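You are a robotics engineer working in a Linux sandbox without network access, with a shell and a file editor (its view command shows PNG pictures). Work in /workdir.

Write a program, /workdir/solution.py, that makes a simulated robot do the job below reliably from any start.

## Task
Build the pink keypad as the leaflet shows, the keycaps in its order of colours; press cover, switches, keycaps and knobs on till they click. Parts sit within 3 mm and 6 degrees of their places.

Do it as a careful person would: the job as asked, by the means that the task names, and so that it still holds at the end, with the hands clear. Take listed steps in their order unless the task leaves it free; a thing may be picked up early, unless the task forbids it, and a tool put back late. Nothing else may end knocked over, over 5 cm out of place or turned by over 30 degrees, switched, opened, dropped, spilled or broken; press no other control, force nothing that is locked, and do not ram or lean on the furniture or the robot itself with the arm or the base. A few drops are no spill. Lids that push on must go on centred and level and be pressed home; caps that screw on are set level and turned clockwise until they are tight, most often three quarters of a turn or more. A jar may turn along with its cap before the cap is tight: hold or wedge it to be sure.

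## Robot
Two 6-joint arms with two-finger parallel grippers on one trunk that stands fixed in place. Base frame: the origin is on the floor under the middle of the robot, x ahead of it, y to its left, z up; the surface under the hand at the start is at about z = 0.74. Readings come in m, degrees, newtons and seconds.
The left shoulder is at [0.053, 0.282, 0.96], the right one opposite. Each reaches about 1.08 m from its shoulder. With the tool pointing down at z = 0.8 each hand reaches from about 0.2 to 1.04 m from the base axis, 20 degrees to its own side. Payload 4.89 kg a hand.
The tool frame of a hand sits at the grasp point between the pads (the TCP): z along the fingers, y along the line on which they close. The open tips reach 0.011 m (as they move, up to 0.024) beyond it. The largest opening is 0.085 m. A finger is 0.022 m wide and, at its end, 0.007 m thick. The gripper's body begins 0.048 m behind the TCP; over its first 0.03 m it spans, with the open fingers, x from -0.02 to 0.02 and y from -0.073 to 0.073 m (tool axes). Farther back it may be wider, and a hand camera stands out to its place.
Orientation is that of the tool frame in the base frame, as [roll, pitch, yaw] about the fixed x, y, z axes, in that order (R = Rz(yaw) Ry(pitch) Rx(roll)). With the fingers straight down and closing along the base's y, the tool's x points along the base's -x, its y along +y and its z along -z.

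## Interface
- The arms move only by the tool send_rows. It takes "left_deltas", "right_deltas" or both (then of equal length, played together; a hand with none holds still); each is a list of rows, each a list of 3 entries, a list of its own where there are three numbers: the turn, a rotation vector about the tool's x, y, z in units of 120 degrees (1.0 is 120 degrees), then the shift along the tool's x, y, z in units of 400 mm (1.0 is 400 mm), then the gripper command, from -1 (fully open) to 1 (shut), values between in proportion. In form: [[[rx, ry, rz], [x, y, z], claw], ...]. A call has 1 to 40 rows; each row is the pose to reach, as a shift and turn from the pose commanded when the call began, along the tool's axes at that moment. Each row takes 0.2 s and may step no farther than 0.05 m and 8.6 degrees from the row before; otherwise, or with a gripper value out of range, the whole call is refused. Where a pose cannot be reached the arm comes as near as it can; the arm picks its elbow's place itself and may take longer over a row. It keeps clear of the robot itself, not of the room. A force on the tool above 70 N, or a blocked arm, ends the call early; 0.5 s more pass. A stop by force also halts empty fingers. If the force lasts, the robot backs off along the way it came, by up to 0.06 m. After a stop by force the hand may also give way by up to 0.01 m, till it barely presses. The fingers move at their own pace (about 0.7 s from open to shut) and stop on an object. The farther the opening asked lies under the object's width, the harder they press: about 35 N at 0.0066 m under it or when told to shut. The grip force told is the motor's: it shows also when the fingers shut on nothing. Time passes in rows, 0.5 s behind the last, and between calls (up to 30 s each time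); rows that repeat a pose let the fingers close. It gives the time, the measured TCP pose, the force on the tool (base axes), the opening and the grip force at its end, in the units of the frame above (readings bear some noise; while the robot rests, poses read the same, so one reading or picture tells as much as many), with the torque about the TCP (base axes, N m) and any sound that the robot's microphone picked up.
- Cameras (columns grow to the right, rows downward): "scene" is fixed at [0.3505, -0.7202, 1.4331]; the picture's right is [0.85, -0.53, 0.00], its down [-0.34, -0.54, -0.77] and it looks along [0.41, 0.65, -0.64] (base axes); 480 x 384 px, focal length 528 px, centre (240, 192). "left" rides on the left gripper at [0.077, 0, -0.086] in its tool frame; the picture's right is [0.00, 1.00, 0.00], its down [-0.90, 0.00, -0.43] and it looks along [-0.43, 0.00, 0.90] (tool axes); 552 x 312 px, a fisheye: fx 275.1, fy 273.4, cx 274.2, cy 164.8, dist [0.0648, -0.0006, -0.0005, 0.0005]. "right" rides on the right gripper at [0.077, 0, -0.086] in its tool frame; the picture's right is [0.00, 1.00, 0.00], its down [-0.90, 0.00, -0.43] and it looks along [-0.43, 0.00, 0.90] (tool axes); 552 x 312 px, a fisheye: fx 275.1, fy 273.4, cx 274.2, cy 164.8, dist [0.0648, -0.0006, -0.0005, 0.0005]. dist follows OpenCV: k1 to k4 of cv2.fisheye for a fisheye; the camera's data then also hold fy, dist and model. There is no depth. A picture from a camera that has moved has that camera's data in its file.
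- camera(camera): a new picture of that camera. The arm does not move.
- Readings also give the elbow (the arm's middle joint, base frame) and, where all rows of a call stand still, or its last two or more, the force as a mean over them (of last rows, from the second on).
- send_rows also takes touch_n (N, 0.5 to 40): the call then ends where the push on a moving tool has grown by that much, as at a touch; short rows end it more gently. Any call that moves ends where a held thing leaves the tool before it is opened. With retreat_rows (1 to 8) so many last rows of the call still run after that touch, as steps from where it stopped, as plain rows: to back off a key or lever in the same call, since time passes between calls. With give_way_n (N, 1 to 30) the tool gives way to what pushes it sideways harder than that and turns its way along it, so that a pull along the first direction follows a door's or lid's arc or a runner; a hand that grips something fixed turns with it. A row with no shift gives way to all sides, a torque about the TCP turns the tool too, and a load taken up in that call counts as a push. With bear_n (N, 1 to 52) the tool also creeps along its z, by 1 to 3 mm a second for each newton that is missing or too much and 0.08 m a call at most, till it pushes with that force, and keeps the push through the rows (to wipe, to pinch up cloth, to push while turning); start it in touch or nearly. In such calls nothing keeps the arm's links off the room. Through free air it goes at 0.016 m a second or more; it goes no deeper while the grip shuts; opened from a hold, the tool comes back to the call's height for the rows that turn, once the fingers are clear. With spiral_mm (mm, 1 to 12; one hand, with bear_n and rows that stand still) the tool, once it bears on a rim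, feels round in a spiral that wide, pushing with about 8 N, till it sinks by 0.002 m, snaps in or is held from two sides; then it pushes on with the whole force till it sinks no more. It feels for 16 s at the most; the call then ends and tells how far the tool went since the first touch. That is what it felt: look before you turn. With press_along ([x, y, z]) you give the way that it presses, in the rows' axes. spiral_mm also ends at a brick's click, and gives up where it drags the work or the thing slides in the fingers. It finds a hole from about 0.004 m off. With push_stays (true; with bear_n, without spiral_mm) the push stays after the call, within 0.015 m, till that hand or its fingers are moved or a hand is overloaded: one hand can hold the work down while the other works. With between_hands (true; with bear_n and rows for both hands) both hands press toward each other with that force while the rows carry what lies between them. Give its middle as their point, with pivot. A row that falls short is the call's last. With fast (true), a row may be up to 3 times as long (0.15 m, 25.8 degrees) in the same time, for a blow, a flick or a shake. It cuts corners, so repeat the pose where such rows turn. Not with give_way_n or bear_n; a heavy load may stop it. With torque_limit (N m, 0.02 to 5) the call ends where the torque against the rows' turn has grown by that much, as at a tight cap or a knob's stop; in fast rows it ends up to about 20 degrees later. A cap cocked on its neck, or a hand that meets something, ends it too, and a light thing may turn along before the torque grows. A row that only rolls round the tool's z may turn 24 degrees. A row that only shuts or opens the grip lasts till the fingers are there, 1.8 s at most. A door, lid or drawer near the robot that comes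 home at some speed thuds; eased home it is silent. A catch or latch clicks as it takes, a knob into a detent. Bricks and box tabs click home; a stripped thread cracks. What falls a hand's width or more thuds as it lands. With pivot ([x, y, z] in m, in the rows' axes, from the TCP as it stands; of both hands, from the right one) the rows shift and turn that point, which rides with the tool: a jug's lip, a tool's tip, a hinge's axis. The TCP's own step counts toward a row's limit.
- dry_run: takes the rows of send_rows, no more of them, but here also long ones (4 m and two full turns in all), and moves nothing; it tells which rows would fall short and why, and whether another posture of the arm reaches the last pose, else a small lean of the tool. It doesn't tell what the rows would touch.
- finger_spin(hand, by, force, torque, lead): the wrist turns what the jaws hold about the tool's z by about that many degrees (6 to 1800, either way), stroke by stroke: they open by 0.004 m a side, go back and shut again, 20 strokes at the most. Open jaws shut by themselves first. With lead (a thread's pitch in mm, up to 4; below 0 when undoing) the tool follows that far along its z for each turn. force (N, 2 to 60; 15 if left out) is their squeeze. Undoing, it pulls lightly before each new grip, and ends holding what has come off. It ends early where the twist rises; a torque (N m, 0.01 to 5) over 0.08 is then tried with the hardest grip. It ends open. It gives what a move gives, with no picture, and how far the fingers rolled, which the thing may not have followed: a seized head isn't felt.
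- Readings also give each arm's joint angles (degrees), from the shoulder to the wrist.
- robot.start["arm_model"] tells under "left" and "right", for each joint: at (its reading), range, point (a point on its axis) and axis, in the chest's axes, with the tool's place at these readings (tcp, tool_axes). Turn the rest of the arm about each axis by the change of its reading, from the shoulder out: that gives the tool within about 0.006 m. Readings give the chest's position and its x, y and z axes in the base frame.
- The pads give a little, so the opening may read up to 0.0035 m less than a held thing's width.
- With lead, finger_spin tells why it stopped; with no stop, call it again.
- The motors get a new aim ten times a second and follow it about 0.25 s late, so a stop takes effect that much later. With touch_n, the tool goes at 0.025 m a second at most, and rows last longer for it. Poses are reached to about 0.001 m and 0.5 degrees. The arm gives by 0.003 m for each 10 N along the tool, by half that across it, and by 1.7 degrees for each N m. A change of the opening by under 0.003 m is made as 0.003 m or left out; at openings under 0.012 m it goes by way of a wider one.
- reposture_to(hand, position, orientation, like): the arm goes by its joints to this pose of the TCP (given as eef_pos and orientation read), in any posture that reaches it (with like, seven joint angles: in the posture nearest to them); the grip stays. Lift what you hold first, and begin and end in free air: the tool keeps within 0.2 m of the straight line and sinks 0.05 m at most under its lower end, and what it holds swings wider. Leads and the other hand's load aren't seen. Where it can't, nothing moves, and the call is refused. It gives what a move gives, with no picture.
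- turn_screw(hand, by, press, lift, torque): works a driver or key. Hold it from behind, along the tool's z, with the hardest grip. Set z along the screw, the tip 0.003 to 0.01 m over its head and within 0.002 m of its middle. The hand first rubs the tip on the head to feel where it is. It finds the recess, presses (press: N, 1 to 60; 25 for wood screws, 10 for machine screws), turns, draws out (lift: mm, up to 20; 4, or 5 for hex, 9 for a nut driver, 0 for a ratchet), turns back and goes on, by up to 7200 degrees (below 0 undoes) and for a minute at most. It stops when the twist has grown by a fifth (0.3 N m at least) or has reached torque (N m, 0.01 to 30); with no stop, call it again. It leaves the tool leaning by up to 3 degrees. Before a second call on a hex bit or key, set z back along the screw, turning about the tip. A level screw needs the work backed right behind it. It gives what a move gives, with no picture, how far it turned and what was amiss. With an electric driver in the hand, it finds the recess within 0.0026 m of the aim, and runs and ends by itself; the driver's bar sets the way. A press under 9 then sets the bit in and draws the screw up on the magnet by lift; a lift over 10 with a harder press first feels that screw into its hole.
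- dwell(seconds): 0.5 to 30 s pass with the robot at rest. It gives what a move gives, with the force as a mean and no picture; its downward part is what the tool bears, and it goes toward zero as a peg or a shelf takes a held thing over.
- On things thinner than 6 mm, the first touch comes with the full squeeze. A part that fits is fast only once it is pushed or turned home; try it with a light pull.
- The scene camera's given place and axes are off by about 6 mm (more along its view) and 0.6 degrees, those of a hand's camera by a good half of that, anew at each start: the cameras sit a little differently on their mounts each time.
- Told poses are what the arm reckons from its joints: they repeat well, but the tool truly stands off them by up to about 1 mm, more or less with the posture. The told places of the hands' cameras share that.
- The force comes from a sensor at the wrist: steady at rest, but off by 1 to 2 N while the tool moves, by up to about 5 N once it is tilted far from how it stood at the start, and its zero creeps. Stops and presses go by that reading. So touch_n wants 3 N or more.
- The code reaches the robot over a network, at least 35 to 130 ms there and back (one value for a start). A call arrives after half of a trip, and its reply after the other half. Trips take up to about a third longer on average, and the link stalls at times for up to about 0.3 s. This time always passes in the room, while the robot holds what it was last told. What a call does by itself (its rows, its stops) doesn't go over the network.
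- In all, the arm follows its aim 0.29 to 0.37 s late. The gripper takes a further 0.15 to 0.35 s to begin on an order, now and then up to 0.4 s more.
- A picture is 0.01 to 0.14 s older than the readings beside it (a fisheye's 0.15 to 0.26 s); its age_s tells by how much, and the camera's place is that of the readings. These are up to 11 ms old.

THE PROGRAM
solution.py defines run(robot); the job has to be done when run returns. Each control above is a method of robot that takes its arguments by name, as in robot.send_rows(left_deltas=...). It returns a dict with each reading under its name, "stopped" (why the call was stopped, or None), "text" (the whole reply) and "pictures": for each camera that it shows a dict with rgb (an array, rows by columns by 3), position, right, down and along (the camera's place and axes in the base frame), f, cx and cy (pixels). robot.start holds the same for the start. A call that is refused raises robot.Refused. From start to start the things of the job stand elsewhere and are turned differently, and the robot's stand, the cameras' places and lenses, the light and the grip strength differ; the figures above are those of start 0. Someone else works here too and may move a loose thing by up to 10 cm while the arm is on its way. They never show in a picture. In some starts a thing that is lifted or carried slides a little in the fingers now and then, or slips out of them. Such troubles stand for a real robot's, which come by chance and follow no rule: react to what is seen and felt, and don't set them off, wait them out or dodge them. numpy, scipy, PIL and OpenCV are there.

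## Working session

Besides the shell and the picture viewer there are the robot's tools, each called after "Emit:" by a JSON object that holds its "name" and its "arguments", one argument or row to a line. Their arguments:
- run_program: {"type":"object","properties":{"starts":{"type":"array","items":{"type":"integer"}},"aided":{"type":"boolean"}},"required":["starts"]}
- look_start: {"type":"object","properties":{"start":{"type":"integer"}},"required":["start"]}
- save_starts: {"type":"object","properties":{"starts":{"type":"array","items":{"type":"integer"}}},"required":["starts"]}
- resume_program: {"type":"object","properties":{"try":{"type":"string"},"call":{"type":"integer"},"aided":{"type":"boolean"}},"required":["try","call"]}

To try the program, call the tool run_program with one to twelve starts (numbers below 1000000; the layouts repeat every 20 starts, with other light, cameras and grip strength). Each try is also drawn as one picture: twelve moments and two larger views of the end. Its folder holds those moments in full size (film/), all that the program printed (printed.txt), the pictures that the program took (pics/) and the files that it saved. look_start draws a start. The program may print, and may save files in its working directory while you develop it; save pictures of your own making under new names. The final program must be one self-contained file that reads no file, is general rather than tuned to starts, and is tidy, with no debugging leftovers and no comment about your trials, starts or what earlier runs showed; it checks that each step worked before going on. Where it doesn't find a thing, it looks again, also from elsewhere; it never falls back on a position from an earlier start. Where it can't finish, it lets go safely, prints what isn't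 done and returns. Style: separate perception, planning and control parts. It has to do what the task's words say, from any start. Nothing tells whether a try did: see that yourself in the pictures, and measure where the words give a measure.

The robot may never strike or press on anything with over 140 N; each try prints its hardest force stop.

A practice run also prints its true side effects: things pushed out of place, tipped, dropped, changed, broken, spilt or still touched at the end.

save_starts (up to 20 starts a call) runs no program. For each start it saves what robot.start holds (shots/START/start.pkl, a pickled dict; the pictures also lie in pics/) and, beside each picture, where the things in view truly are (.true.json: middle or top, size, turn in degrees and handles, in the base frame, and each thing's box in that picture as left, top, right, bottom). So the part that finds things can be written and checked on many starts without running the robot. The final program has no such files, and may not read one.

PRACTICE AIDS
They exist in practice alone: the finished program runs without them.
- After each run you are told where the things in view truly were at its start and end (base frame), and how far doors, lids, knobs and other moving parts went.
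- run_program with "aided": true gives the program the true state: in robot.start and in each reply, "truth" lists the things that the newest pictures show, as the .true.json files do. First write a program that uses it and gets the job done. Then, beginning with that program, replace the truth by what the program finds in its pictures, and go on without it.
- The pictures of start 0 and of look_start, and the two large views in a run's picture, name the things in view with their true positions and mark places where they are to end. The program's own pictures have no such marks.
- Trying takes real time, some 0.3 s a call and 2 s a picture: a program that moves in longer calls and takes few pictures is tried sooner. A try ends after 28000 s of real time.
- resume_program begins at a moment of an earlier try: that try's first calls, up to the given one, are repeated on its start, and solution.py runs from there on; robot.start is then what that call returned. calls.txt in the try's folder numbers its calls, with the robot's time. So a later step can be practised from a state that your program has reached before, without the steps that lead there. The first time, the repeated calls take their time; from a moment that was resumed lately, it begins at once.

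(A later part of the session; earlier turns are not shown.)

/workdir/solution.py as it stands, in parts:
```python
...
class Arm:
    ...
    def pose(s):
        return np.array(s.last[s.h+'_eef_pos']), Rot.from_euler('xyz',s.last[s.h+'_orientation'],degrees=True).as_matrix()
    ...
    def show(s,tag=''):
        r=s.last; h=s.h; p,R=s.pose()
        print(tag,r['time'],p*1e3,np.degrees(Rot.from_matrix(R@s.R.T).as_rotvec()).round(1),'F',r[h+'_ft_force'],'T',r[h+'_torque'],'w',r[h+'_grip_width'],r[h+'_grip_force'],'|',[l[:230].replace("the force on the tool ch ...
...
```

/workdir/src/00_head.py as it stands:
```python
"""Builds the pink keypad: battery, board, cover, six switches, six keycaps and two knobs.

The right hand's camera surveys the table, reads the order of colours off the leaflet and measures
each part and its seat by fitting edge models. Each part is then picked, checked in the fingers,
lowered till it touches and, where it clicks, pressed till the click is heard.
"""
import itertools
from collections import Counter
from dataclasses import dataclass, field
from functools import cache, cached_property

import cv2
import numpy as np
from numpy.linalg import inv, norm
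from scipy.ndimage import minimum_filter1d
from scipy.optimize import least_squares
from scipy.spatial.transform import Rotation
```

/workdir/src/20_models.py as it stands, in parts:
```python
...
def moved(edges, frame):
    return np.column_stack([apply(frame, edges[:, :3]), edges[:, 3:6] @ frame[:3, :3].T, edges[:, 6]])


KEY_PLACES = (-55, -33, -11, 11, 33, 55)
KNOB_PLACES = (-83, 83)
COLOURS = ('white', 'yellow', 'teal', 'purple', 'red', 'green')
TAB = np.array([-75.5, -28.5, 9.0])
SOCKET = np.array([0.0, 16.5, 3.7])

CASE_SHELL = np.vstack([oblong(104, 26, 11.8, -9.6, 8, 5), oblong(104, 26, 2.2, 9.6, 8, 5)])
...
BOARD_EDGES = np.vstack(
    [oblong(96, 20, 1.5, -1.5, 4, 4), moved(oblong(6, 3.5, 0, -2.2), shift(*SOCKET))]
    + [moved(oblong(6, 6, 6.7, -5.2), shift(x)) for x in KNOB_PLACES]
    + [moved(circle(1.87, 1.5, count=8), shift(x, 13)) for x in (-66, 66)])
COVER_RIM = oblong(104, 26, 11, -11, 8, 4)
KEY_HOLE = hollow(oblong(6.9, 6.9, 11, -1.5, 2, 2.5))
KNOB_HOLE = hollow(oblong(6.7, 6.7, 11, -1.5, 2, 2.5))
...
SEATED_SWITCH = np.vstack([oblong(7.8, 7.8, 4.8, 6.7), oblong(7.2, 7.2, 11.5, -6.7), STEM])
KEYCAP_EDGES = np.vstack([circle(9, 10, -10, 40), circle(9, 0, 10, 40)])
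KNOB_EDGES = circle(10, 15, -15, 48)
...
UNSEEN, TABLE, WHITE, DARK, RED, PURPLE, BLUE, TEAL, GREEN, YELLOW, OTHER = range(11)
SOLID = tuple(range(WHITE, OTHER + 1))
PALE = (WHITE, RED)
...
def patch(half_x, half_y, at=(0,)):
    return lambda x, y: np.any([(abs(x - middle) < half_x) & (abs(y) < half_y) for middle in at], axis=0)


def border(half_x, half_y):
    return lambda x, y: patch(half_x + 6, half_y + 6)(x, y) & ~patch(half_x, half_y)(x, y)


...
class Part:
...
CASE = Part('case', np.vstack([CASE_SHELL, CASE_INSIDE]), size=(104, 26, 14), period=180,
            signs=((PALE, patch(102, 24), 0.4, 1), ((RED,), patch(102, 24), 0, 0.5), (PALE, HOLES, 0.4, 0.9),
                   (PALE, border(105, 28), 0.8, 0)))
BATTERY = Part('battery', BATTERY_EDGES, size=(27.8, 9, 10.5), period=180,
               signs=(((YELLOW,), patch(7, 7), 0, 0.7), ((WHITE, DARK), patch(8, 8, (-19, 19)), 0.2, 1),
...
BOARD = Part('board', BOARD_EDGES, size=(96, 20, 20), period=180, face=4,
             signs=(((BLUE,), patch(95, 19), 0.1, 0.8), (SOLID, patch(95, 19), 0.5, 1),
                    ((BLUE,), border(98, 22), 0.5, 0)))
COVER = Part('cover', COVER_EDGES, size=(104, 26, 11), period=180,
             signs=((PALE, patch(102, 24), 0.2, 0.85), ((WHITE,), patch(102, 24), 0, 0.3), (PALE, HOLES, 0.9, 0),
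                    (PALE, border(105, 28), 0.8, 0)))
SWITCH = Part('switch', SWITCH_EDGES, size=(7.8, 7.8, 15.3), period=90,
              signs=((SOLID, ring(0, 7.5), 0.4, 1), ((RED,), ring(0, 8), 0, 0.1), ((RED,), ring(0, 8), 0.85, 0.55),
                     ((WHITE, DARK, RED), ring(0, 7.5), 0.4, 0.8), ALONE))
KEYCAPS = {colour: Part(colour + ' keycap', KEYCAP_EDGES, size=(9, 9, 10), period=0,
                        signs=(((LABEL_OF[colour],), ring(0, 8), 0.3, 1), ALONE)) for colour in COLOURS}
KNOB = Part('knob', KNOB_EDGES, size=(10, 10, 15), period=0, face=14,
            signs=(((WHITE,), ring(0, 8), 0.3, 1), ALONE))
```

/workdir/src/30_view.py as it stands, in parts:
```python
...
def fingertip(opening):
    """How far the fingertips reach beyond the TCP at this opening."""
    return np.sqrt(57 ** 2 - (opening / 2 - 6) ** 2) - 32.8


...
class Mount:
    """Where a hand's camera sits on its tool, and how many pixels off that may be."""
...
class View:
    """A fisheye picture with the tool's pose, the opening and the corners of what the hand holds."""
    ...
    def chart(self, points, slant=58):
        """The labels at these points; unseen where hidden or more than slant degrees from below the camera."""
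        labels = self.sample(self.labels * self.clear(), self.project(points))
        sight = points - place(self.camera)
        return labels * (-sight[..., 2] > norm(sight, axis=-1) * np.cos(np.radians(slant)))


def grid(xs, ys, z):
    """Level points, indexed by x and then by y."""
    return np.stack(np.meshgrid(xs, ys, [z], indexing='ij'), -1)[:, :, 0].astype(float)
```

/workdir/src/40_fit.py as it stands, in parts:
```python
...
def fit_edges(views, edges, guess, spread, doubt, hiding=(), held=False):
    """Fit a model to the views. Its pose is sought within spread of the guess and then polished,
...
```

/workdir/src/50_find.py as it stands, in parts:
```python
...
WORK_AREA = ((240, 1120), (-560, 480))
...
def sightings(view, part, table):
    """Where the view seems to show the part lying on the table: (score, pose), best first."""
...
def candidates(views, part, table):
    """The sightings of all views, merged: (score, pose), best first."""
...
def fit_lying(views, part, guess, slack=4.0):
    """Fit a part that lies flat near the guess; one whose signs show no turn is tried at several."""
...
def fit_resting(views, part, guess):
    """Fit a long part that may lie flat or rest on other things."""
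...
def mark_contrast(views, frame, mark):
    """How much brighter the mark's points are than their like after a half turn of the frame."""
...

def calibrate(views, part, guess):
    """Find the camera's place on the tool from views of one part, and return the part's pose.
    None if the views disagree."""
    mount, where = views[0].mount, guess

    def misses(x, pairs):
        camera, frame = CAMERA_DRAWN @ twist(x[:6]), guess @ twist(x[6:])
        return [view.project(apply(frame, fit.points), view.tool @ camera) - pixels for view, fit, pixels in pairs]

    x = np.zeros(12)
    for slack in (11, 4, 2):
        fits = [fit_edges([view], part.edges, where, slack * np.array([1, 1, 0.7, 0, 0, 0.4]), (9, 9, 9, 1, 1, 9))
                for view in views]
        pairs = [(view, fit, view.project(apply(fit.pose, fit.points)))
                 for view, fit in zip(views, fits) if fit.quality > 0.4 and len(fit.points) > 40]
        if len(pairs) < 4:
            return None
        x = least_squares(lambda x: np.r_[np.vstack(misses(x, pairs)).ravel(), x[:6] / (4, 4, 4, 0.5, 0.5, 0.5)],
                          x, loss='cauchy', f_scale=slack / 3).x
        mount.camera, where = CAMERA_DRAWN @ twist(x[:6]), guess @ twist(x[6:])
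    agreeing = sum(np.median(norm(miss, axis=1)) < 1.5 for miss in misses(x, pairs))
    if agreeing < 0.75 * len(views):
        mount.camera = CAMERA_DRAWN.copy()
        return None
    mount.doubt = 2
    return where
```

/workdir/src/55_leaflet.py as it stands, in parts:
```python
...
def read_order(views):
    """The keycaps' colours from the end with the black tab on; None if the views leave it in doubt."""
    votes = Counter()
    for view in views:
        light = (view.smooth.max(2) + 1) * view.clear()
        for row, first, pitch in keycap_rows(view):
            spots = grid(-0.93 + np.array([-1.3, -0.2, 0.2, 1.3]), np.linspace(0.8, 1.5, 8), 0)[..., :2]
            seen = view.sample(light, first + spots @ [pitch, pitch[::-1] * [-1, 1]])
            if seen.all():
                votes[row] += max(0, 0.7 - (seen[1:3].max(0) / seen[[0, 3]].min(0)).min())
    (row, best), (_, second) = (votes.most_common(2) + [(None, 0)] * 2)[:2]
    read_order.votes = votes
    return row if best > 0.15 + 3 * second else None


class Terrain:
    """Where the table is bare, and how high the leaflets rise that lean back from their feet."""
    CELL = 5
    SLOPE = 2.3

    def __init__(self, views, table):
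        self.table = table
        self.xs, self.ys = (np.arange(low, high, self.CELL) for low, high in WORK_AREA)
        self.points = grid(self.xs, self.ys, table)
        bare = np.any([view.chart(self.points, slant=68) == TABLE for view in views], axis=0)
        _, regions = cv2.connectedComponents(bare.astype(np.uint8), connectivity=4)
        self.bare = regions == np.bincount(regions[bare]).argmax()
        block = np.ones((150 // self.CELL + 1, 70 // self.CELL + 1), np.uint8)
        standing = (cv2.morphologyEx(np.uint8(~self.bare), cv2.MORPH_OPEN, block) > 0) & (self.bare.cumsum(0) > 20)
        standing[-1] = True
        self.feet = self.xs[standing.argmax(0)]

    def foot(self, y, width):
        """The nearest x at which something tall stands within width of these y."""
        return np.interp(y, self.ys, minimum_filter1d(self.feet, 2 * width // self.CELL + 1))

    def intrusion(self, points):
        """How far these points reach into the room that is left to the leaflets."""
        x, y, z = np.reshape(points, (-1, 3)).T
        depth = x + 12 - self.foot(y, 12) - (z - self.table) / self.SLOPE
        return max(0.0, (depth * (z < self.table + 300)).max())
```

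```bash
cd /workdir && python3 - <<'E'
p='src/20_models.py'; s=open(p).read()
s=s.replace("""TAB = np.array([-75.5, -28.5, 9.0])
SOCKET = np.array([0.0, 16.5, 3.7])
""","""TAB = np.array([(x, y, 7) for x in range(-83, -67, 3) for y in (-28.5, -29.5)])
SOCKET = np.array([(x, y, 3) for x in range(-4, 5, 2) for y in (15, 18)])
""").replace("shift(*SOCKET)","shift(0, 16.5, 3.7)")
s=s.replace("""BATTERY = Part(""","""FILLED_CASE_SIGNS = ((SOLID, patch(102, 24), 0.6, 1), (PALE, border(97, 19), 0.2, 0.7), (SOLID, border(108, 34), 0.8, 0))
BATTERY = Part(""")
open(p,'w').write(s)
p='src/55_leaflet.py'; s=open(p).read()
s=s.replace("    read_order.votes = votes\n","").replace("best > 0.15 + 3 * second","best > 0.25 + 3 * second")
s=s[:s.index("class Terrain")]+'''class Terrain:
    """How much room there is on the table, and where the leaflets stand, which lean back from their feet."""
    CELL = 5
    SLOPE = 2.3

    def __init__(self, views, table):
        self.table = table
        xs, self.ys = (np.arange(low, high, self.CELL) for low, high in WORK_AREA)
        self.points = grid(xs, self.ys, table)
        bare = np.any([view.chart(self.points, slant=68) == TABLE for view in views], axis=0)
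        _, regions = cv2.connectedComponents(np.uint8(bare), connectivity=4)
        bare = regions == np.bincount(regions[bare]).argmax()
        block = np.ones((150 // self.CELL + 1, 70 // self.CELL + 1), np.uint8)
        standing = (cv2.morphologyEx(np.uint8(~bare), cv2.MORPH_OPEN, block) > 0) & (bare.cumsum(0) > 20)
        standing[-1] = True
        self.feet = xs[standing.argmax(0)]
        covered = np.any([view.chart(self.points, slant=42) > TABLE for view in views], axis=0)
        self.room = self.CELL * cv2.distanceTransform(np.uint8(bare & ~covered), cv2.DIST_L2, 5)

    def foot(self, y, width):
        """The nearest x at which something tall stands within width of these y."""
        return np.interp(y, self.ys, minimum_filter1d(self.feet, 2 * width // self.CELL + 1))

    def intrusion(self, points):
        """How far these points reach into the room that is left to the leaflets."""
        x, y, z = np.reshape(points, (-1, 3)).T
        depth = x + 12 - self.foot(y, 12) - (z - self.table) / self.SLOPE
        return max(0.0, (depth * (z < self.table + 300)).max())


def taken(views, points):
    """For each point, whether none of the views looks through it onto the bare table."""
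    points = np.reshape(points, (1, -1, 3))
    return ~np.any([view.chart(points, slant=75) == TABLE for view in views], axis=0)[0]
'''
open(p,'w').write(s)
E
cat > src/60_plan.py <<'E'


# ---------------------------------------------------------------------------------------------
# Planning: the steps of the leaflet
# ---------------------------------------------------------------------------------------------

@dataclass(frozen=True, eq=False)
class Step:
    part: Part
    seat: np.ndarray            # its pose in the case's frame
    width: float                # across the grip
    tips: float                 # height of the fingertips over its foot
    entry: float                # how far over its seat it can catch on a rim
    force: float = 0.0          # the push that clicks it home; 0 if it is only laid in
    shows: np.ndarray = None    # its edges that help to measure the keypad afterwards


CLICK_TRAVEL = 1.3


def steps_for(colours):
    return ([Step(BATTERY, shift(z=4.8), 18, 4.5, 4.5),
             Step(BOARD, shift(z=16.2), 12, 2.5, 4.0, shows=BOARD_EDGES),
             Step(COVER, shift(z=11.8), 52, 2.5, 3.0, 26, COVER_RIM)]
            + [Step(SWITCH, shift(x, 0, 18), 14.4, 5.6, 5.0, 13, SEATED_SWITCH) for x in KEY_PLACES]
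            + [Step(KEYCAPS[colour], shift(x, 0, 30), 18, 2.5, 3.5, 15, KEYCAP_EDGES)
               for colour, x in zip(colours, KEY_PLACES)]
            + [Step(KNOB, shift(x, 0, 26.3), 20, 4.5, 10.0, 21, KNOB_EDGES) for x in KNOB_PLACES])


def keypad_after(done):
    """The keypad as a part, as it looks once these steps are done."""
    if len(done) < 2:
        return CASE
    edges = [CASE_SHELL, moved(done[:3][-1].shows, done[:3][-1].seat)]
    if len(done) > 2:
        tops = {x: moved(KEY_HOLE if x in KEY_PLACES else KNOB_HOLE, done[2].seat @ shift(x))
                for x in KEY_PLACES + KNOB_PLACES}
        tops.update({round(step.seat[0, 3]): moved(step.shows, step.seat) for step in done[3:]})
        edges = [edges[1], *tops.values()]
    return replace(CASE, edges=np.vstack(edges), signs=FILLED_CASE_SIGNS, face=20)


# ---------------------------------------------------------------------------------------------
# Planning: poses and ways of the right hand
# ---------------------------------------------------------------------------------------------

DOWN = turn(y=180)
SHOULDER = np.array([60, -420, 960])
WRIST = (0, 0, -242)
REACH = 912
CLEARANCE = 52

HAND = np.vstack([box_corners((-11, 11), (-28, 28), (24,)), box_corners((-20, 20), (-68, 0, 68), (-48,)),
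                  box_corners((50, 105), (-35, 35), (-65, -110)), box_corners((-55, 0, 55), (-55, 0, 55), (-160,))])

SURVEY = ((500, -360, -10), (660, -360, -10), (780, -360, 0), (760, -120, 0), (640, -120, -10),
          (480, -120, -10), (480, 120, -10), (640, 120, -10), (720, 100, 5))
CALIBRATION = ((80, 0, 190), (80, -25, 210), (0, 22, 210), (0, 0, 210), (0, 0, 160), (0, -25, 190),
               (-80, -25, 210), (-80, 0, 190))


def hand_at(x, y, z, yaw=0.0, lean=0.0):
    """The fingers point down, or by lean degrees ahead; at yaw 0 the camera is on the robot's side."""
    return flat(x, y, z, yaw) @ turn(y=-lean) @ DOWN


def heading(tool):
    return yaw_of(tool @ DOWN)


def ahead(tool, forward, left=0.0):
    """The pose shifted on the level, away from its camera's side and across."""
    return shift(*apply(turn(z=heading(tool)), (forward, left, 0))) @ tool


def watching(point, yaw, lean, distance):
    """The pose whose camera has the point in the middle of its picture."""
    tool = hand_at(0, 0, 0, yaw, lean)
    return shift(*(point - apply(tool @ CAMERA_DRAWN, (0, 0, distance)))) @ tool


def wrist_turn(tool):
    """The heading of the arm, and the tool's against it."""
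    x, y, _ = apply(tool, WRIST) - SHOULDER
    pan = np.degrees(np.arctan2(y, x) - np.arcsin(min(1, 133 / np.hypot(x, y))))
    return pan, wrap(heading(tool) - pan)


def strain(tool, terrain, load=None):
    """0 for a pose that the arm reaches and that keeps clear of the leaflets, else how far it is from that."""
    points = HAND if load is None else np.vstack([HAND, load])
    return (max(0, norm(apply(tool, WRIST) - SHOULDER) - REACH) + max(0, abs(wrist_turn(tool)[1]) - 165)
            + terrain.intrusion(apply(tool, points)))


def lifted(tool, table, load=None):
    """The pose raised till the hand and its load pass over all that lies on the table."""
    points = HAND if load is None else np.vstack([HAND, load])
    return shift(z=max(0, table + CLEARANCE - apply(tool, points)[:, 2].min())) @ tool


def line(start, goal, stride=45.0):
    """Poses from start to goal, turning the way round that the wrist allows."""
    yaws = [sum(wrist_turn(tool)) for tool in (start, goal)]
    first, last = (turn(z=-yaw) @ pose(rotation=tool[:3, :3]) for yaw, tool in zip(yaws, (start, goal)))
    swing, way = rotation_vector(inv(first) @ last), place(goal) - place(start)
    count = int(max(norm(way) / stride, (abs(yaws[1] - yaws[0]) + norm(swing)) / 8)) + 1
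    return [shift(*place(start) + way * share) @ turn(z=np.interp(share, (0, 1), yaws)) @ first @ turn(*swing * share)
            for share in np.arange(1, count + 1) / count]


def route(start, goal, terrain, load=None):
    """Poses that lead up from start, round the leaflets and down to goal."""
    ends = [lifted(tool, terrain.table, load) for tool in (start, goal)]
    routes = []
    for back in range(0, 400, 50):
        limit = max(start[0, 3], goal[0, 3]) - back
        corners = [start, ends[0], *(shift(x=min(0, limit - end[0, 3])) @ end for end in ends), ends[1], goal]
        poses = [tool for a, b in zip(corners, corners[1:]) if not np.allclose(a, b, atol=1e-3) for tool in line(a, b)]
        halves = [tool for a, b in zip([start] + poses, poses) for tool in line(a, b, 15)]
        routes.append((round(max((strain(tool, terrain, load) for tool in halves), default=0)), back, poses))
        if routes[-1][0] == 0:
            break
    return min(routes)[2] or [goal]


def lookout(tool, terrain, load=None):
    """Where to look from at what lies under this pose: as nearly from straight above as there is room for."""
    high = lifted(tool, terrain.table, load)
    high = shift(z=max(0, terrain.table + 150 - (high @ CAMERA_DRAWN)[2, 3])) @ high
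    return min((ahead(high, forward) for forward in (45, 30, 15, 0, -15)),
               key=lambda option: round(strain(option, terrain, load)))


def grips(step, where):
    """The ways to take a part: the tool's pose, and the lean that calls for setting it down and taking it anew."""
    part, reach = step.part, fingertip(step.width)
    if part is BOARD:
        return [(where @ hand_at(x, 0, step.tips + reach, yaw), 0) for x in KNOB_PLACES for yaw in (-90, 90)]
    options = []
    for yaw in np.arange(0, 360, part.period or 15):
        options.append((where @ hand_at(0, 0, step.tips + reach, yaw), 0))
        for lean in () if part.long else (12, -12, 24, -24, 34, -34):
            tips = flat(0, 0, 2 + 11 * np.sin(np.radians(abs(lean))), yaw) @ hand_at(0.2 * lean, 0, 0, lean=lean)
            options.append((where @ tips @ shift(z=-reach), lean))
    return options


def best_grip(step, where, views, terrain, near):
    """The grip with room for the fingers and the least strain; of equals, the one turned most like near."""
    half, tip = step.width / 2, fingertip(step.width)
    fingers = box_corners(np.arange(-12, 13, 3), np.outer((-1, 1), half + np.arange(3, 17, 2)).ravel(), (tip - 3,))
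    camera = box_corners((70, 85, 100), (-25, 0, 25), (-70,))

    def cost(option):
        tool, lean = option
        look = lookout(tool, terrain)
        crowded = 0.0 if step.part is BOARD else taken(views, apply(tool, fingers)).mean()
        if lean > 20:
            crowded += 0.2 * taken(views, apply(tool, camera)).mean()
        return (150 * crowded + 3 * max(strain(tool, terrain), strain(look, terrain)) - 0.05 * apart(look, tool)
                + (8 + 0.3 * abs(lean)) * bool(lean) + 0.01 * abs(wrap(heading(tool) - heading(near)))
                - 0.2 * tool[2, 3] * (step.part is BOARD))

    return min(grips(step, where), key=cost)


def best_seating(step, keypad, held, terrain):
    """The part's pose in the case's frame; of two like ones, that which shows the camera more of the keypad."""
    load = apply(held, step.part.corners)

    def cost(seat):
        tool = keypad @ seat @ inv(held)
        look = lookout(tool, terrain, load)
        return (3 * max(strain(tool, terrain, load), strain(look, terrain, load)) - 0.2 * apart(look, tool)
                + 0.05 * apart(tool @ CAMERA_DRAWN, keypad))

    return min((step.seat @ turn(z=yaw) for yaw in ((0,) if step.part is BOARD else (0, 180))), key=cost)


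def free_spot(part, terrain, near):
    """A place with room for the part, close to near but well within reach and away from the leaflets."""
    x, y, _ = np.moveaxis(terrain.points, -1, 0)
    shortfall = ((part.size[0] + 40 - terrain.room).clip(0) + (x + 170 - terrain.foot(y, 100)).clip(0)
                 + (abs(np.hypot(x - SHOULDER[0], y - SHOULDER[1]) - 600) - 170).clip(0))
    cost = 20 * shortfall + np.hypot(x - near[0, 3], y - near[1, 3])
    return terrain.points[np.unravel_index(cost.argmin(), cost.shape)]
E
cat > src/70_arm.py <<'E'


# ---------------------------------------------------------------------------------------------
# Control
# ---------------------------------------------------------------------------------------------

class Mishap(Exception):
    """Something went wrong that another try may mend."""


class Stuck(Exception):
    """The job can't go on."""


class Arm:
    """One arm with its gripper and camera. aim follows the pose that the robot was last told."""

    def __init__(self, robot, side):
        self.robot, self.side, self.reply = robot, side, robot.start
        self.aim, self.claw, self.mount = self.tool, -1.0, Mount()
        self.load = None
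        self.clicked = False

    @property
    def tool(self):
        rotation = Rotation.from_euler('xyz', self.reply[self.side + '_orientation'], degrees=True)
        return pose(1000 * np.array(self.reply[self.side + '_eef_pos']), rotation.as_matrix())

    @property
    def opening(self):
        return 1000 * self.reply[self.side + '_grip_width']

    def look(self):
        picture = self.robot.camera(camera=self.side)['pictures'][self.side]
        return View(picture, self.tool, self.opening, self.mount, self.load)

    def send(self, poses, **options):
        steps = [inv(self.aim) @ tool for tool in poses]
        rows = [[(rotation_vector(step) / 120).tolist(), (place(step) / 400).tolist(), self.claw] for step in steps]
        self.reply = self.robot.send_rows(**{self.side + '_deltas': rows}, **options)
        self.clicked |= any(text.startswith('heard') and 'snap' in text for text in self.reply['text'].splitlines())
        self.aim = self.tool if self.reply['stopped'] or 'bear_n' in options else poses[-1]
        if self.load is not None and self.opening < 6:
            self.load = None
            raise Mishap('it slipped out of the fingers')

    def follow(self, poses, rest=3):
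        """Move through free air, and rest for so many rows at the end."""
        poses = list(poses) + [poses[-1]] * rest
        while poses:
            steps = [inv(self.aim) @ tool for tool in poses[:40]]
            within = [norm(place(step)) < 395 and norm(rotation_vector(step)) < 118 for step in steps]
            count = (within + [False]).index(False)
            self.send(poses[:count])
            poses = poses[count:]
            if self.reply['stopped']:
                raise Mishap('the arm was stopped: ' + self.reply['stopped'])
        if rest:
            error = inv(self.aim) @ self.tool
            share = 1.0 if norm(place(error)) > 1.5 else 0.5
            self.aim = self.aim @ twist(share * np.r_[place(error), rotation_vector(error)])

    def move(self, goal, rest=3):
        self.follow(line(self.aim, goal), rest)

    def settle(self, goal):
        """Come down to the goal, again if the arm stops beside it; very short moves are not followed well."""
        for _ in range(4):
            self.follow(line(self.aim, shift(z=6) @ goal) + [shift(z=6) @ goal, goal], 2)
            if apart(self.tool, goal) < 0.3 and abs(wrap(heading(self.tool) - heading(goal))) < 0.15:
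                return

    def touch(self, goal, force=4.0, stride=1.5):
        """Move straight towards the goal till the push has grown by force. True if it did."""
        start, way = self.aim, place(goal) - place(self.aim)
        self.send(line(start, goal, max(stride, norm(way) / 39)), touch_n=force)
        if self.reply['stopped']:
            self.aim = shift(*way * ((place(self.tool) - place(start)) @ way) / (way @ way)) @ start
        return bool(self.reply['stopped'])

    def feel(self, force):
        """Circle on a rim till the load sinks in, then push it down with this force."""
        self.send([self.aim] * 3, bear_n=force, spiral_mm=2.5)

    def set_opening(self, opening):
        self.claw = float(np.clip(1 - 2 * opening / 85, -1, 1))

    def shut(self):
        self.set_opening(0)
        self.send([self.aim] * 3)

    def release(self, opening):
        self.load = None
        self.set_opening(opening)
        self.send([self.aim] * 2)
E
cat > src/80_job.py <<'E'


# ---------------------------------------------------------------------------------------------
# The job
# ---------------------------------------------------------------------------------------------

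TABLE_HEIGHT = 740.0
TRIES = 6


class Builder:
    def __init__(self, robot):
        self.arm, self.other_arm = Arm(robot, 'right'), Arm(robot, 'left')
        self.table = TABLE_HEIGHT
        self.terrain, self.views, self.places, self.surveys = None, [], {}, 0
        self.keypad = None
        self.steps, self.done = [], []
        self.held = None

    def build(self):
        self.other_arm.move(hand_at(400, 500, 1050), rest=0)
        self.survey()
        self.calibrate()
        self.find_keypad()
        self.steps = steps_for(self.read_leaflet())
        for step in self.steps:
            self.carry_out(step)

    def carry_out(self, step):
        for _ in range(TRIES):
            try:
                self.fetch(step)
                self.install(step)
                self.done.append(step)
                return
            except Mishap as mishap:
                print(f'{step.part.name}: {mishap}')
                self.recover(step)
        raise Stuck(f'the {step.part.name} would not go in')

    # Looking

    def travel(self, goal, rest=3):
        self.arm.follow(route(self.arm.aim, goal, self.terrain, self.arm.load), rest)

    def look_from(self, tool):
        self.travel(tool)
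        return self.arm.look()

    def survey(self):
        """Picture the whole table, each time from somewhat other places."""
        aside = (0, 35, -35)[self.surveys % 3]
        self.surveys += 1
        self.views, self.places = [], {}
        if self.arm.load is None:
            self.arm.set_opening(85)
        for x, y, lean in SURVEY:
            tool = hand_at(x - abs(aside), y + aside, self.table + 245, lean=lean)
            (self.travel if self.terrain else self.arm.move)(tool)
            self.views.append(self.arm.look())
        self.terrain = Terrain(self.views, self.table)

    def calibrate(self):
        for _ in range(3):
            for _, where in candidates(self.views, COVER, self.table)[:1]:
                poses = [lifted(watching(place(where) + (0, 0, 10), *pose_), self.table) for pose_ in CALIBRATION]
                views = [self.look_from(tool) for tool in poses if strain(tool, self.terrain) == 0]
                if calibrate(views, COVER, where) is not None:
                    self.terrain = Terrain(self.views, self.table)
                    return
            self.survey()
        raise Stuck('the camera could not be checked against the cover')

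    def find_keypad(self):
        """Find the case, with whatever is built into it, and tell its ends apart by the black tab."""
        part = keypad_after(self.done)
        for _ in range(3):
            fits = [fit_lying(self.views, part, where, 8) for _, where in candidates(self.views, part, self.table)[:3]]
            if fits:
                guess = max(fits, key=lambda fit: fit.quality).pose
                views = [self.look_from(lifted(guess @ hand_at(x, y, 110, yaw), self.table, self.arm.load))
                         for x, y, yaw in ((20, -15, 0), (-20, 15, 180))]
                fit = fit_edges(views, part.edges, guess, (4, 4, 2, 0, 0, 2), (9, 9, 3, 0.1, 0.1, 9))
                contrast = mark_contrast(views, fit.pose, TAB)
                if fit.quality > 0.4 and abs(contrast) > 0.2:
                    self.keypad = flat(*place(fit.pose), yaw_of(fit.pose) + 180 * (contrast > 0))
                    self.table = self.terrain.table = fit.pose[2, 3]
                    return
            self.survey()
        raise Stuck('the case was not found')

    def read_leaflet(self):
        views = []
        self.arm.set_opening(85)
        for aside in (-90, -30, -150, 30, -60, -120, 0, 90):
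            y = self.keypad[1, 3] + aside
            tool = hand_at(self.terrain.foot(y, 100) - 70, y, self.table + 115, lean=38)
            views.append(self.look_from(tool))
            order = read_order(views)
            if order:
                return order
        raise Stuck('the leaflet could not be read')

    def measure_keypad(self, views):
        """Bring the keypad's pose up to date. False if it isn't about where it was."""
        edges = keypad_after(self.done).edges
        fit = fit_edges(views, edges, self.keypad, (4, 4, 0, 0, 0, 2), (9, 9, 0.3, 0.05, 0.05, 9))
        if fit.quality < 0.4 or len(fit.points) < 20:
            return False
        self.keypad = flat(*place(fit.pose), yaw_of(fit.pose))
        return True

    # Fetching

    def likely_places(self, part):
        """Yields where the part may lie, and surveys the table anew when these places run out."""
        for again in range(3):
            if again:
                self.survey()
            if part not in self.places:
                self.places[part] = [where for score, where in candidates(self.views, part, self.table)
                                     if not self.is_keypad(where) and score > (0.2 if again or part.long else 0.72)]
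            while self.places[part]:
                yield self.places[part].pop(0)

    def is_keypad(self, where):
        x, y, _ = place(inv(self.keypad) @ where)
        return abs(x) < 104 and abs(y) < 26

    def fetch(self, step):
        for _ in range(3):
            for where in self.likely_places(step.part):
                found = self.approach(step, where)
                if found:
                    break
            else:
                raise Stuck(f'no {step.part.name} was found')
            where, tool, lean = found
            self.grasp(step, where, tool)
            if not lean:
                return
            self.set_down(step)
        raise Mishap('it could not be gripped upright')

    def approach(self, step, where):
        """Measure the part from above and bring the open fingers over it.
        Returns its pose, the grip and the grip's lean; None if it isn't there."""
        part, arm = step.part, self.arm
        where = first_estimate(self.views, part, where)
        tool, lean = best_grip(step, where, self.views, self.terrain, arm.aim)
        arm.set_opening(step.width + 11)
        for _ in range(5):
            view = self.look_from(lookout(tool, self.terrain))
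            where = close_estimate(view, part, where, self.table)
            if where is None:
                return None
            planned, (tool, lean) = tool, best_grip(step, where, [view], self.terrain, tool)
            if apart(planned, tool) > 6 or norm(rotation_vector(inv(planned) @ tool)) > 20:
                continue
            self.travel(lifted(tool, self.table), rest=0)
            arm.move(shift(z=24) @ tool)
            check = refit([arm.look()], part, where)
            if check.quality > 0.3 and apart(check.pose, where) < 2:
                return where, tool, lean
        return None

    def grasp(self, step, where, tool):
        arm = self.arm
        if arm.touch(tool, 5, stride=4) and norm(place(arm.tool) - place(tool)) > 2:
            raise Mishap('the fingers met something')
        arm.shut()
        if not -3 < arm.opening - step.width < 2:
            arm.release(step.width + 11)
            raise Mishap('the fingers did not close on it')
        self.held = in_fingers(step, inv(arm.tool) @ where)
        arm.load = apply(self.held, step.part.corners)
        for places in self.places.values():
            places[:] = [other for other in places if apart(other, where) > 12]
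        arm.move(lifted(arm.aim, self.table, arm.load))
        self.check_hold(step, arm.look())

    def check_hold(self, step, view):
        fit = fit_held(view, step.part, self.held)
        if step.part.long and fit.quality > 0.5:
            self.held = fit.pose
            self.arm.load = apply(self.held, step.part.corners)

    def set_down(self, step):
        """Lay the held part on a free spot, to be taken anew from there."""
        arm = self.arm
        where = flat(*free_spot(step.part, self.terrain, arm.aim), yaw_of(arm.aim @ self.held))
        tool = where @ inv(self.held)
        self.travel(shift(z=15) @ tool, rest=0)
        arm.touch(shift(z=-4) @ tool)
        arm.release(step.width + 11)
        arm.move(lifted(arm.aim, self.table), rest=0)
        self.places.setdefault(step.part, []).insert(0, where)

    def recover(self, step):
        self.arm.move(lifted(self.arm.aim, self.table, self.arm.load), rest=0)
        if self.arm.load is not None:
            self.set_down(step)

    # Installing

    def install(self, step):
        arm = self.arm
        seat = self.line_up(step)
        arm.clicked = False
        goal = self.keypad @ seat @ inv(self.held)
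        arm.touch(shift(z=-4) @ goal)
        if not arm.clicked and self.height_over(goal) > (CLICK_TRAVEL if step.force else 0) + 1.2:
            arm.feel(max(8, step.force))
        if step.force and self.height_over(goal) < CLICK_TRAVEL + 1.2:
            arm.touch(shift(z=-4 - step.force / 2) @ arm.aim, step.force)
        if not arm.clicked and (step.force or self.height_over(goal) > 1.5):
            raise Mishap('it did not go in')
        arm.release(step.width + 7)
        arm.move(lifted(arm.aim, self.table), rest=0)

    def height_over(self, goal):
        return self.arm.tool[2, 3] - goal[2, 3]

    def line_up(self, step):
        """Measure the keypad and bring the held part just over its seat, which is returned."""
        arm = self.arm
        for _ in range(3):
            seat = best_seating(step, self.keypad, self.held, self.terrain)
            above = lifted(self.keypad @ seat @ inv(self.held), self.table, arm.load)
            poses = ([ahead(above, 0, left) for left in (62, -62)] if step.part is COVER
                     else [lookout(above, self.terrain, arm.load)])
            views = [self.look_from(tool) for tool in poses]
            if self.measure_keypad(views):
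                self.check_hold(step, views[-1])
                hover = shift(z=step.entry + 7)
                self.travel(lifted(self.keypad @ seat @ inv(self.held), self.table, arm.load), rest=0)
                arm.move(hover @ self.keypad @ seat @ inv(self.held))
                view = arm.look()
                self.check_hold(step, view)
                if self.measure_keypad(views + [view]):
                    arm.settle(hover @ self.keypad @ seat @ inv(self.held))
                    return seat
            self.survey()
            self.find_keypad()
        raise Mishap('the keypad would not stay in place')

    def finish(self):
        if self.arm.load is not None:
            self.set_down(self.steps[len(self.done)])
        self.arm.move(shift(z=max(0, self.table + 220 - self.arm.aim[2, 3])) @ self.arm.aim)


def run(robot):
    builder = Builder(robot)
    try:
        builder.build()
    except (Stuck, Mishap) as trouble:
        left = [step.part.name for step in builder.steps[len(builder.done):]] or ['everything']
        print(f'Stopped because {trouble}. Not done: {", ".join(left)}.')
    builder.finish()
E
python3 - <<'E'
p='/workdir/src/50_find.py'; s=open(p).read()
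a=s.index("def calibrate(")
s=s[:a]+'''def first_estimate(views, part, guess):
    """The pose of a part that the survey's views show near the guess."""
    if part is not BOARD:
        return fit_lying(views, part, guess, 6).pose
    fit = fit_resting(views, part, guess)
    turned = mark_contrast(views, fit.pose, SOCKET) < 0
    return refit(views, part, fit.pose @ turn(z=180 * turned)).pose


def refit(views, part, guess):
    """Fit a part whose pose is known to a few millimetres; only a long one may have left the level."""
    if part.long:
        return fit_edges(views, part.edges, guess, (4, 4, 3, 3, 1.5, 2), (9, 9, 3, 3, 3, 9))
    swing = 4 if part.period else 0
    return fit_edges(views, part.edges, guess, (3, 3, 0, 0, 0, swing), (9, 9, 0.2, 0.2, 0.2, 5 * swing + 0.01))


def close_estimate(view, part, guess, table):
    """The pose of the part in a view from close above the guess, or None."""
    if part.long:
        fit = refit([view], part, guess)
        return fit.pose if fit.quality > 0.5 else None
    near = [where for _, where in sightings(view, part, table) if apart(where, guess) < 15]
    if not near:
        return None
    fit = fit_lying([view], part, near[0])
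    rival = {KNOB: KEYCAPS['white'], KEYCAPS['white']: KNOB}.get(part)
    if fit.quality < 0.4 or rival and fit_lying([view], rival, near[0]).quality > fit.quality:
        return None
    return flat(*place(fit.pose), yaw_of(fit.pose))


def fit_held(view, part, held):
    """Fit the part in the fingers; the pose is in the tool's frame."""
    spread, doubt = (((3, 3, 3, 3, 3, 3), (3, 3, 3, 3, 3, 3)) if part.long
                     else ((3, 1, 0, 0, 0, 0), (3, 0.5, 0.1, 0.1, 0.1, 0.1)))
    fit = fit_edges([view], part.edges, view.tool @ held, spread, doubt, held=True)
    return replace(fit, pose=inv(view.tool) @ fit.pose)


'''+s[a:]
open(p,'w').write(s)
p='/workdir/src/60_plan.py'; s=open(p).read()
a=s.index("def best_seating(")
s=s[:a]+'''def in_fingers(step, seen):
    """The part's pose in the tool's frame once the pads have centred it and turned it square."""
    lean = np.degrees(np.arctan2(seen[0, 2], -seen[2, 2]))
    if step.part is BOARD:
        square = DOWN @ turn(z=90 * np.sign(seen[1, 0]))
        return shift(seen[0, 3], KNOB_PLACES[1] * np.sign(seen[1, 3]), seen[2, 3]) @ square
    return shift(seen[0, 3], 0, seen[2, 3]) @ turn(y=-lean) @ DOWN


'''+s[a:]
open(p,'w').write(s)
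E
sed -i 's/import dataclass, field/import dataclass, field, replace/' src/00_head.py
cat > dev/harness.py <<'E'


# ======== practice harness ========
import pickle, sys, time, traceback
np.set_printoptions(suppress=True, linewidth=200, precision=2)
LOG = dict(views=[], events=[]); B = [None]; T0 = time.time(); LAST_TRUTH = [[]]
def _t(): return B[0].arm.reply['time'] if B[0] else 0
def say(*a): print(f'[{_t():6.1f} c{NCALL[0]} v{len(LOG["views"])}]', *a)
NCALL = [0]
def _look(self):
    r = self.robot.camera(camera=self.side); NCALL[0] += 1
    picture = r['pictures'][self.side]; LAST_TRUTH[0] = r.get('truth') or []
    f = sys._getframe(1); names = []
    while f and f.f_code.co_name != 'run': names.append(f.f_code.co_name); f = f.f_back
    b = B[0]
    LOG['views'].append(dict(pic={**picture, 'rgb': cv2.imencode('.png', picture['rgb'])[1]}, tool=self.tool, opening=self.opening, load=self.load,
        tag='/'.join(n for n in names if n in ('survey','calibrate','find_keypad','read_leaflet','approach','grasp','line_up','install','look_from','inspect','verify')),
        done=len(b.done), keypad=b.keypad, held=b.held, truth=r.get('truth'), time=_t()))
    return View(picture, self.tool, self.opening, self.mount, self.load)
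Arm.look = _look
_send = Arm.send
def _send2(self, poses, **o):
    NCALL[0] += 1
    try: _send(self, poses, **o)
    finally:
        extra = [l[:110] for l in self.reply['text'].split('\n') if not l.startswith(('left', 'right', 'chest', 'time')) and 'by as much as was asked' not in l]
        err = place(inv(poses[-1]) @ self.tool)
        LOG['events'].append((_t(), sys._getframe(1).f_code.co_name, sys._getframe(2).f_code.co_name, err, self.tool, self.opening, self.reply[self.side + '_ft_force'], o))
        if o or extra or norm(err) > 3: say('   send', o, 'z %.1f' % self.tool[2, 3], 'err', err, 'F', self.reply[self.side + '_ft_force'], 'w %.1f' % self.opening, 'stop' if self.reply['stopped'] else '', *extra)
Arm.send = _send2
def rel(a, b):
    d = inv(a) @ b; return np.r_[place(d), rotation_vector(d)]
def spy(name, show, owner=None):
    f = getattr(owner, name) if owner else globals()[name]
    def g(*a, **k):
        r = f(*a, **k)
        try: text = show(r, *a, **k)
        except Exception as e: text = 'spy error %r' % e
        if text is not None: say(name, text)
        return r
    setattr(owner, name, g) if owner else globals().__setitem__(name, g)
def true_near(p, name=''):
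    T = [t for t in LAST_TRUTH[0] if name.split()[-1] in t['name']]
    if not T: return ''
    t = min(T, key=lambda t: norm(np.array(t['centre'][:2]) * 1e3 - p[:2, 3]))
    return f"true d{np.array(t['centre'][:2]) * 1e3 - p[:2, 3]} foot {t['foot_top_z'][0]} tilt {t['tilt']}"
_init = Builder.__init__
def _init2(self, robot): _init(self, robot); B[0] = self
Builder.__init__ = _init2
exec(open('/workdir/dev/spies.py').read()) if False else None
#SPIES
_run = run
def run(robot):
    try: _run(robot)
    except Exception: traceback.print_exc(file=sys.stdout)
    finally:
        LOG['camera'] = B[0].arm.mount.camera; LOG['table'] = B[0].table
        pickle.dump(LOG, open('log.pkl', 'wb')); say('END done', len(B[0].done), 'real %.0f' % (time.time() - T0))
E
sed -i "/^exec(open/d" dev/harness.py
cat > dev/spies.py <<'E'
spy('calibrate', lambda r, v, p, g: f'{len(v)} views cam {rel(CAMERA_DRAWN, v[0].mount.camera)} ' + ('FAIL' if r is None else f'z {r[2,3]:.2f} tilt {tilt_of(r):.2f}'))
spy('read_order', lambda r, v: r)
spy('find_keypad', lambda r, b: f'{place(b.keypad)} {yaw_of(b.keypad):.2f} {true_near(b.keypad @ shift(y=-2.5), "case")}', Builder)
spy('close_estimate', lambda r, v, p, g, t: p.name + (' NONE at %s' % place(g) if r is None else f' {place(r)} yaw {yaw_of(r):.1f} tilt {tilt_of(r):.1f} moved {apart(r, g):.1f} {true_near(r, p.name)}'))
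spy('refit', lambda r, v, p, g: f'q {r.quality:.2f} d {rel(v[0].tool, r.pose)[:3] - rel(v[0].tool, g)[:3]} r {rel(g, r.pose)[3:]}' if len(v) == 1 else None)
spy('best_grip', lambda r, *a: f'yaw {heading(r[0]):.0f} lean {r[1]} strain {strain(r[0], a[3]):.0f}' if len(a[2]) == 1 else None)
spy('in_fingers', lambda r, s, seen: f'{place(seen)} w {B[0].arm.opening:.1f}')
spy('fit_held', lambda r, v, p, h: f'q {r.quality:.2f} n {len(r.points)} d {rel(h, r.pose)}')
_mk = Builder.measure_keypad
def _mk2(self, views):
    old = self.keypad; r = _mk(self, views)
    f = fit_edges(views[-1:], keypad_after(self.done).edges, self.keypad, (1, 1, 0, 0, 0, .5), (9, 9, .01, .05, .05, 9))
    say('measure_keypad', r, rel(old, self.keypad)[[0, 1, 2, 5]], f'last view q {f.quality:.2f} n {len(f.points)}', rel(self.keypad, f.pose)[[0, 1, 5]]); return r
Builder.measure_keypad = _mk2
spy('settle', lambda r, a, g: f'{rel(g, a.tool)}', Arm)
spy('touch', lambda r, a, g, *k, **kw: None if B[0].held is None or a.load is None else f'foot {(a.tool @ B[0].held)[2,3] - B[0].keypad[2,3] - B[0].steps[len(B[0].done)].seat[2,3]:.2f} over seat', Arm)
spy('install', lambda r, b, s: f'=== {s.part.name} {s.seat[0,3]:.0f} done', Builder)
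E
cat > build.sh <<'E'
#!/bin/bash
# build.sh [dev] [extra.py]
cd /workdir; cat src/*.py > solution.py
if [ "$1" = dev ]; then python3 - <<P
h=open('dev/harness.py').read().replace('#SPIES',open('dev/spies.py').read()+(open('$2').read() if '$2' else ''))
open('solution.py','a').write(h)
P
fi
python3 -c "import solution" && wc -l solution.py
E
chmod +x build.sh; ./build.sh dev; cat last.sh
```

```text
1283 solution.py
d=$(ls -d /workdir/runs/* | tail -1); echo $d; cut -c1-${1:-260} $d/printed.txt
```

Emit:
{"name": "run_program", "arguments": {
  "starts": [20],
  "aided": true
}}

```text
start 20: the program ran to its end; ended at 703 s after 419 calls; force stops 1, the hardest at 70 N; side effects: none; picture: runs/015_start20/film.png
truly, at the start (base frame, m): keypad case middle [0.704, -0.101, 0.75], turned -88.0 degrees; keypad battery middle [0.728, -0.279, 0.745], turned -3.0 degrees; keypad board middle [0.531, 0.033, 0.75], turned -145.0 degrees; keypad cover middle [0.62, -0.1, 0.746], turned -90.0 degrees; key switch middle [0.655, 0.107, 0.748], turned 141.0 degrees; white keycap middle [0.505, -0.113, 0.745], turned 86.0 degrees; key switch middle [0.706, 0.045, 0.748], turned 89.0 degrees; yellow keycap middle [0.547, -0.111, 0.745], turned 161.0 degrees; key switch middle [0.672, 0.063, 0.748], turned -24.0 degrees; teal keycap middle [0.931, -0.373, 0.745], turned -1.0 degrees; key switch middle [0.829, 0.213, 0.748], turned -95.0 degrees; purple keycap middle [0.682, -0.336, 0.745], turned 155.0 degrees; key switch middle [0.768, -0.027, 0.748], turned -71.0 degrees; red keycap middle [0.555, -0.066, 0.745], turned 157.0 degrees; key switch middle [0.752, 0.071, 0.748], turned -104.0 degrees; green keycap middle [0.779, -0.212, 0.745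], turned 73.0 degrees
truly, at the end (base frame, m): keypad case middle [0.718, -0.285, 0.75], turned -81.0 degrees; keypad battery middle [0.72, -0.284, 0.75], turned -81.0 degrees; keypad board middle [0.721, -0.285, 0.766], turned -80.0 degrees; keypad cover middle [0.721, -0.285, 0.758], turned 99.0 degrees; key switch middle [0.712, -0.231, 0.766], turned 9.0 degrees; white keycap middle [0.649, -0.255, 0.76], turned 89.0 degrees; key switch middle [0.722, -0.296, 0.766], turned -81.0 degrees; yellow keycap middle [0.547, -0.111, 0.745], turned 161.0 degrees; key switch middle [0.719, -0.274, 0.766], turned 9.0 degrees; teal keycap middle [0.931, -0.373, 0.745], turned -1.0 degrees; key switch middle [0.726, -0.317, 0.766], turned -81.0 degrees; purple keycap middle [0.683, -0.364, 0.745], turned 112.0 degrees; key switch middle [0.715, -0.252, 0.766], turned -80.0 degrees; red keycap middle [0.555, -0.066, 0.745], turned 157.0 degrees; key switch middle [0.73, -0.339, 0.766], turned -80.0 degrees; green keycap middle [0.779, -0.212, 0.745], turned 73.0 degrees
85.8 err [ 0.2  -0.1  -0.17] F [-0.4, 0.5, -0.3] w 85.3  stops so far: 1, the hardest at 70 N
[ 674.6 c397 v117]    send {} z 985.6 err [-0.7  -0.3   0.03] F [-0.4, 0.0, -0.1] w 85.3  stops so far: 1, the hardest at 70 N
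[ 676.7 c399 v118]    send {} z 985.3 err [-0.25  0.3   0.29] F [0.1, -0.2, -0.1] w 85.3  stops so far: 1, the hardest at 70 N
[ 678.9 c401 v119]    send {} z 986.0 err [-0.03  0.8  -0.38] F [0.3, 0.0, -0.4] w 85.3  stops so far: 1, the hardest at 70 N
[ 681.5 c403 v120]    send {} z 985.6 err [-0.89  0.7  -0.12] F [-0.2, -0.4, -0.3] w 85.3  stops so far: 1, the hardest at 70 N
[ 683.7 c405 v121]    send {} z 984.6 err [-0.97 -1.    0.88] F [-0.5, -0.2, -0.5] w 85.3  stops so far: 1, the hardest at 70 N
[ 685.5 c407 v122]    send {} z 985.9 err [ 0.57  0.   -0.32] F [-0.8, 1.0, 0.1] w 85.3  stops so far: 1, the hardest at 70 N
[ 689.5 c409 v123]    send {} z 834.2 err [ 0.94  0.15 -0.63] F [-0.2, 0.1, -0.1] w 29.3  stops so far: 1, the hardest at 70 N
[ 691.0 c410 v123]    send {} z 817.2 err [ 1.25  0.48 -0.53] F [-0.1, 0.4, -0.3] w 29.3  stops so far: 1, the hardest at 70 N
[ 691.0 c411 v124] close_estimate white keycap [ 515.26 -278.59  740.42] yaw -0.0 tilt 0.0 moved 3.9 true d[133.74  23.59] foot 0.755 tilt 0
[ 691.0 c411 v124] best_grip yaw -0 lean 0 strain 0
[ 692.2 c412 v124]    send {} z 816.6 err [0.46 0.79 0.03] F [-0.1, 0.5, -0.2] w 29.3  stops so far: 1, the hardest at 70 N
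[ 693.8 c413 v124]    send {} z 791.5 err [ 0.66  0.29 -0.46] F [-0.1, 0.7, -0.3] w 29.3  stops so far: 1, the hardest at 70 N
[ 693.8 c414 v125] refit q 0.45 d [-1.16 -0.76 -0.04] r [-0.06 -0.02 -0.  ]
[ 696.0 c415 v125]    send {'touch_n': 5} z 766.7 err [0.76 0.29 0.34] F [-0.4, 0.6, -0.1] w 29.3  stops so far: 1, the hardest at 70 N
[ 697.7 c416 v125]    send {} z 766.7 err [0.76 0.29 0.34] F [-0.5, 0.6, 0.0] w 20.0  stops so far: 1, the hardest at 70 N
[ 699.2 c417 v125]    send {} z 766.7 err [0.76 0.29 0.34] F [-0.2, 0.6, 0.1] w 28.8  stops so far: 1, the hardest at 70 N
white keycap: the fingers did not close on it
[ 700.4 c418 v125]    send {} z 816.1 err [0.16 0.69 0.53] F [-0.8, 0.5, -0.9] w 28.8  stops so far: 1, the hardest at 70 N
Stopped because the white keycap would not go in. Not done: white keycap, yellow keycap, teal keycap, purple keycap, red keycap, green keycap, knob, knob.
[ 702.5 c419 v125]    send {} z 960.2 err [0.66 0.69 0.43] F [-0.3, 0.3, -0.5] w 28.8  stops so far: 1, the hardest at 70 N
[ 702.5 c419 v125] END done 9 real 469
```

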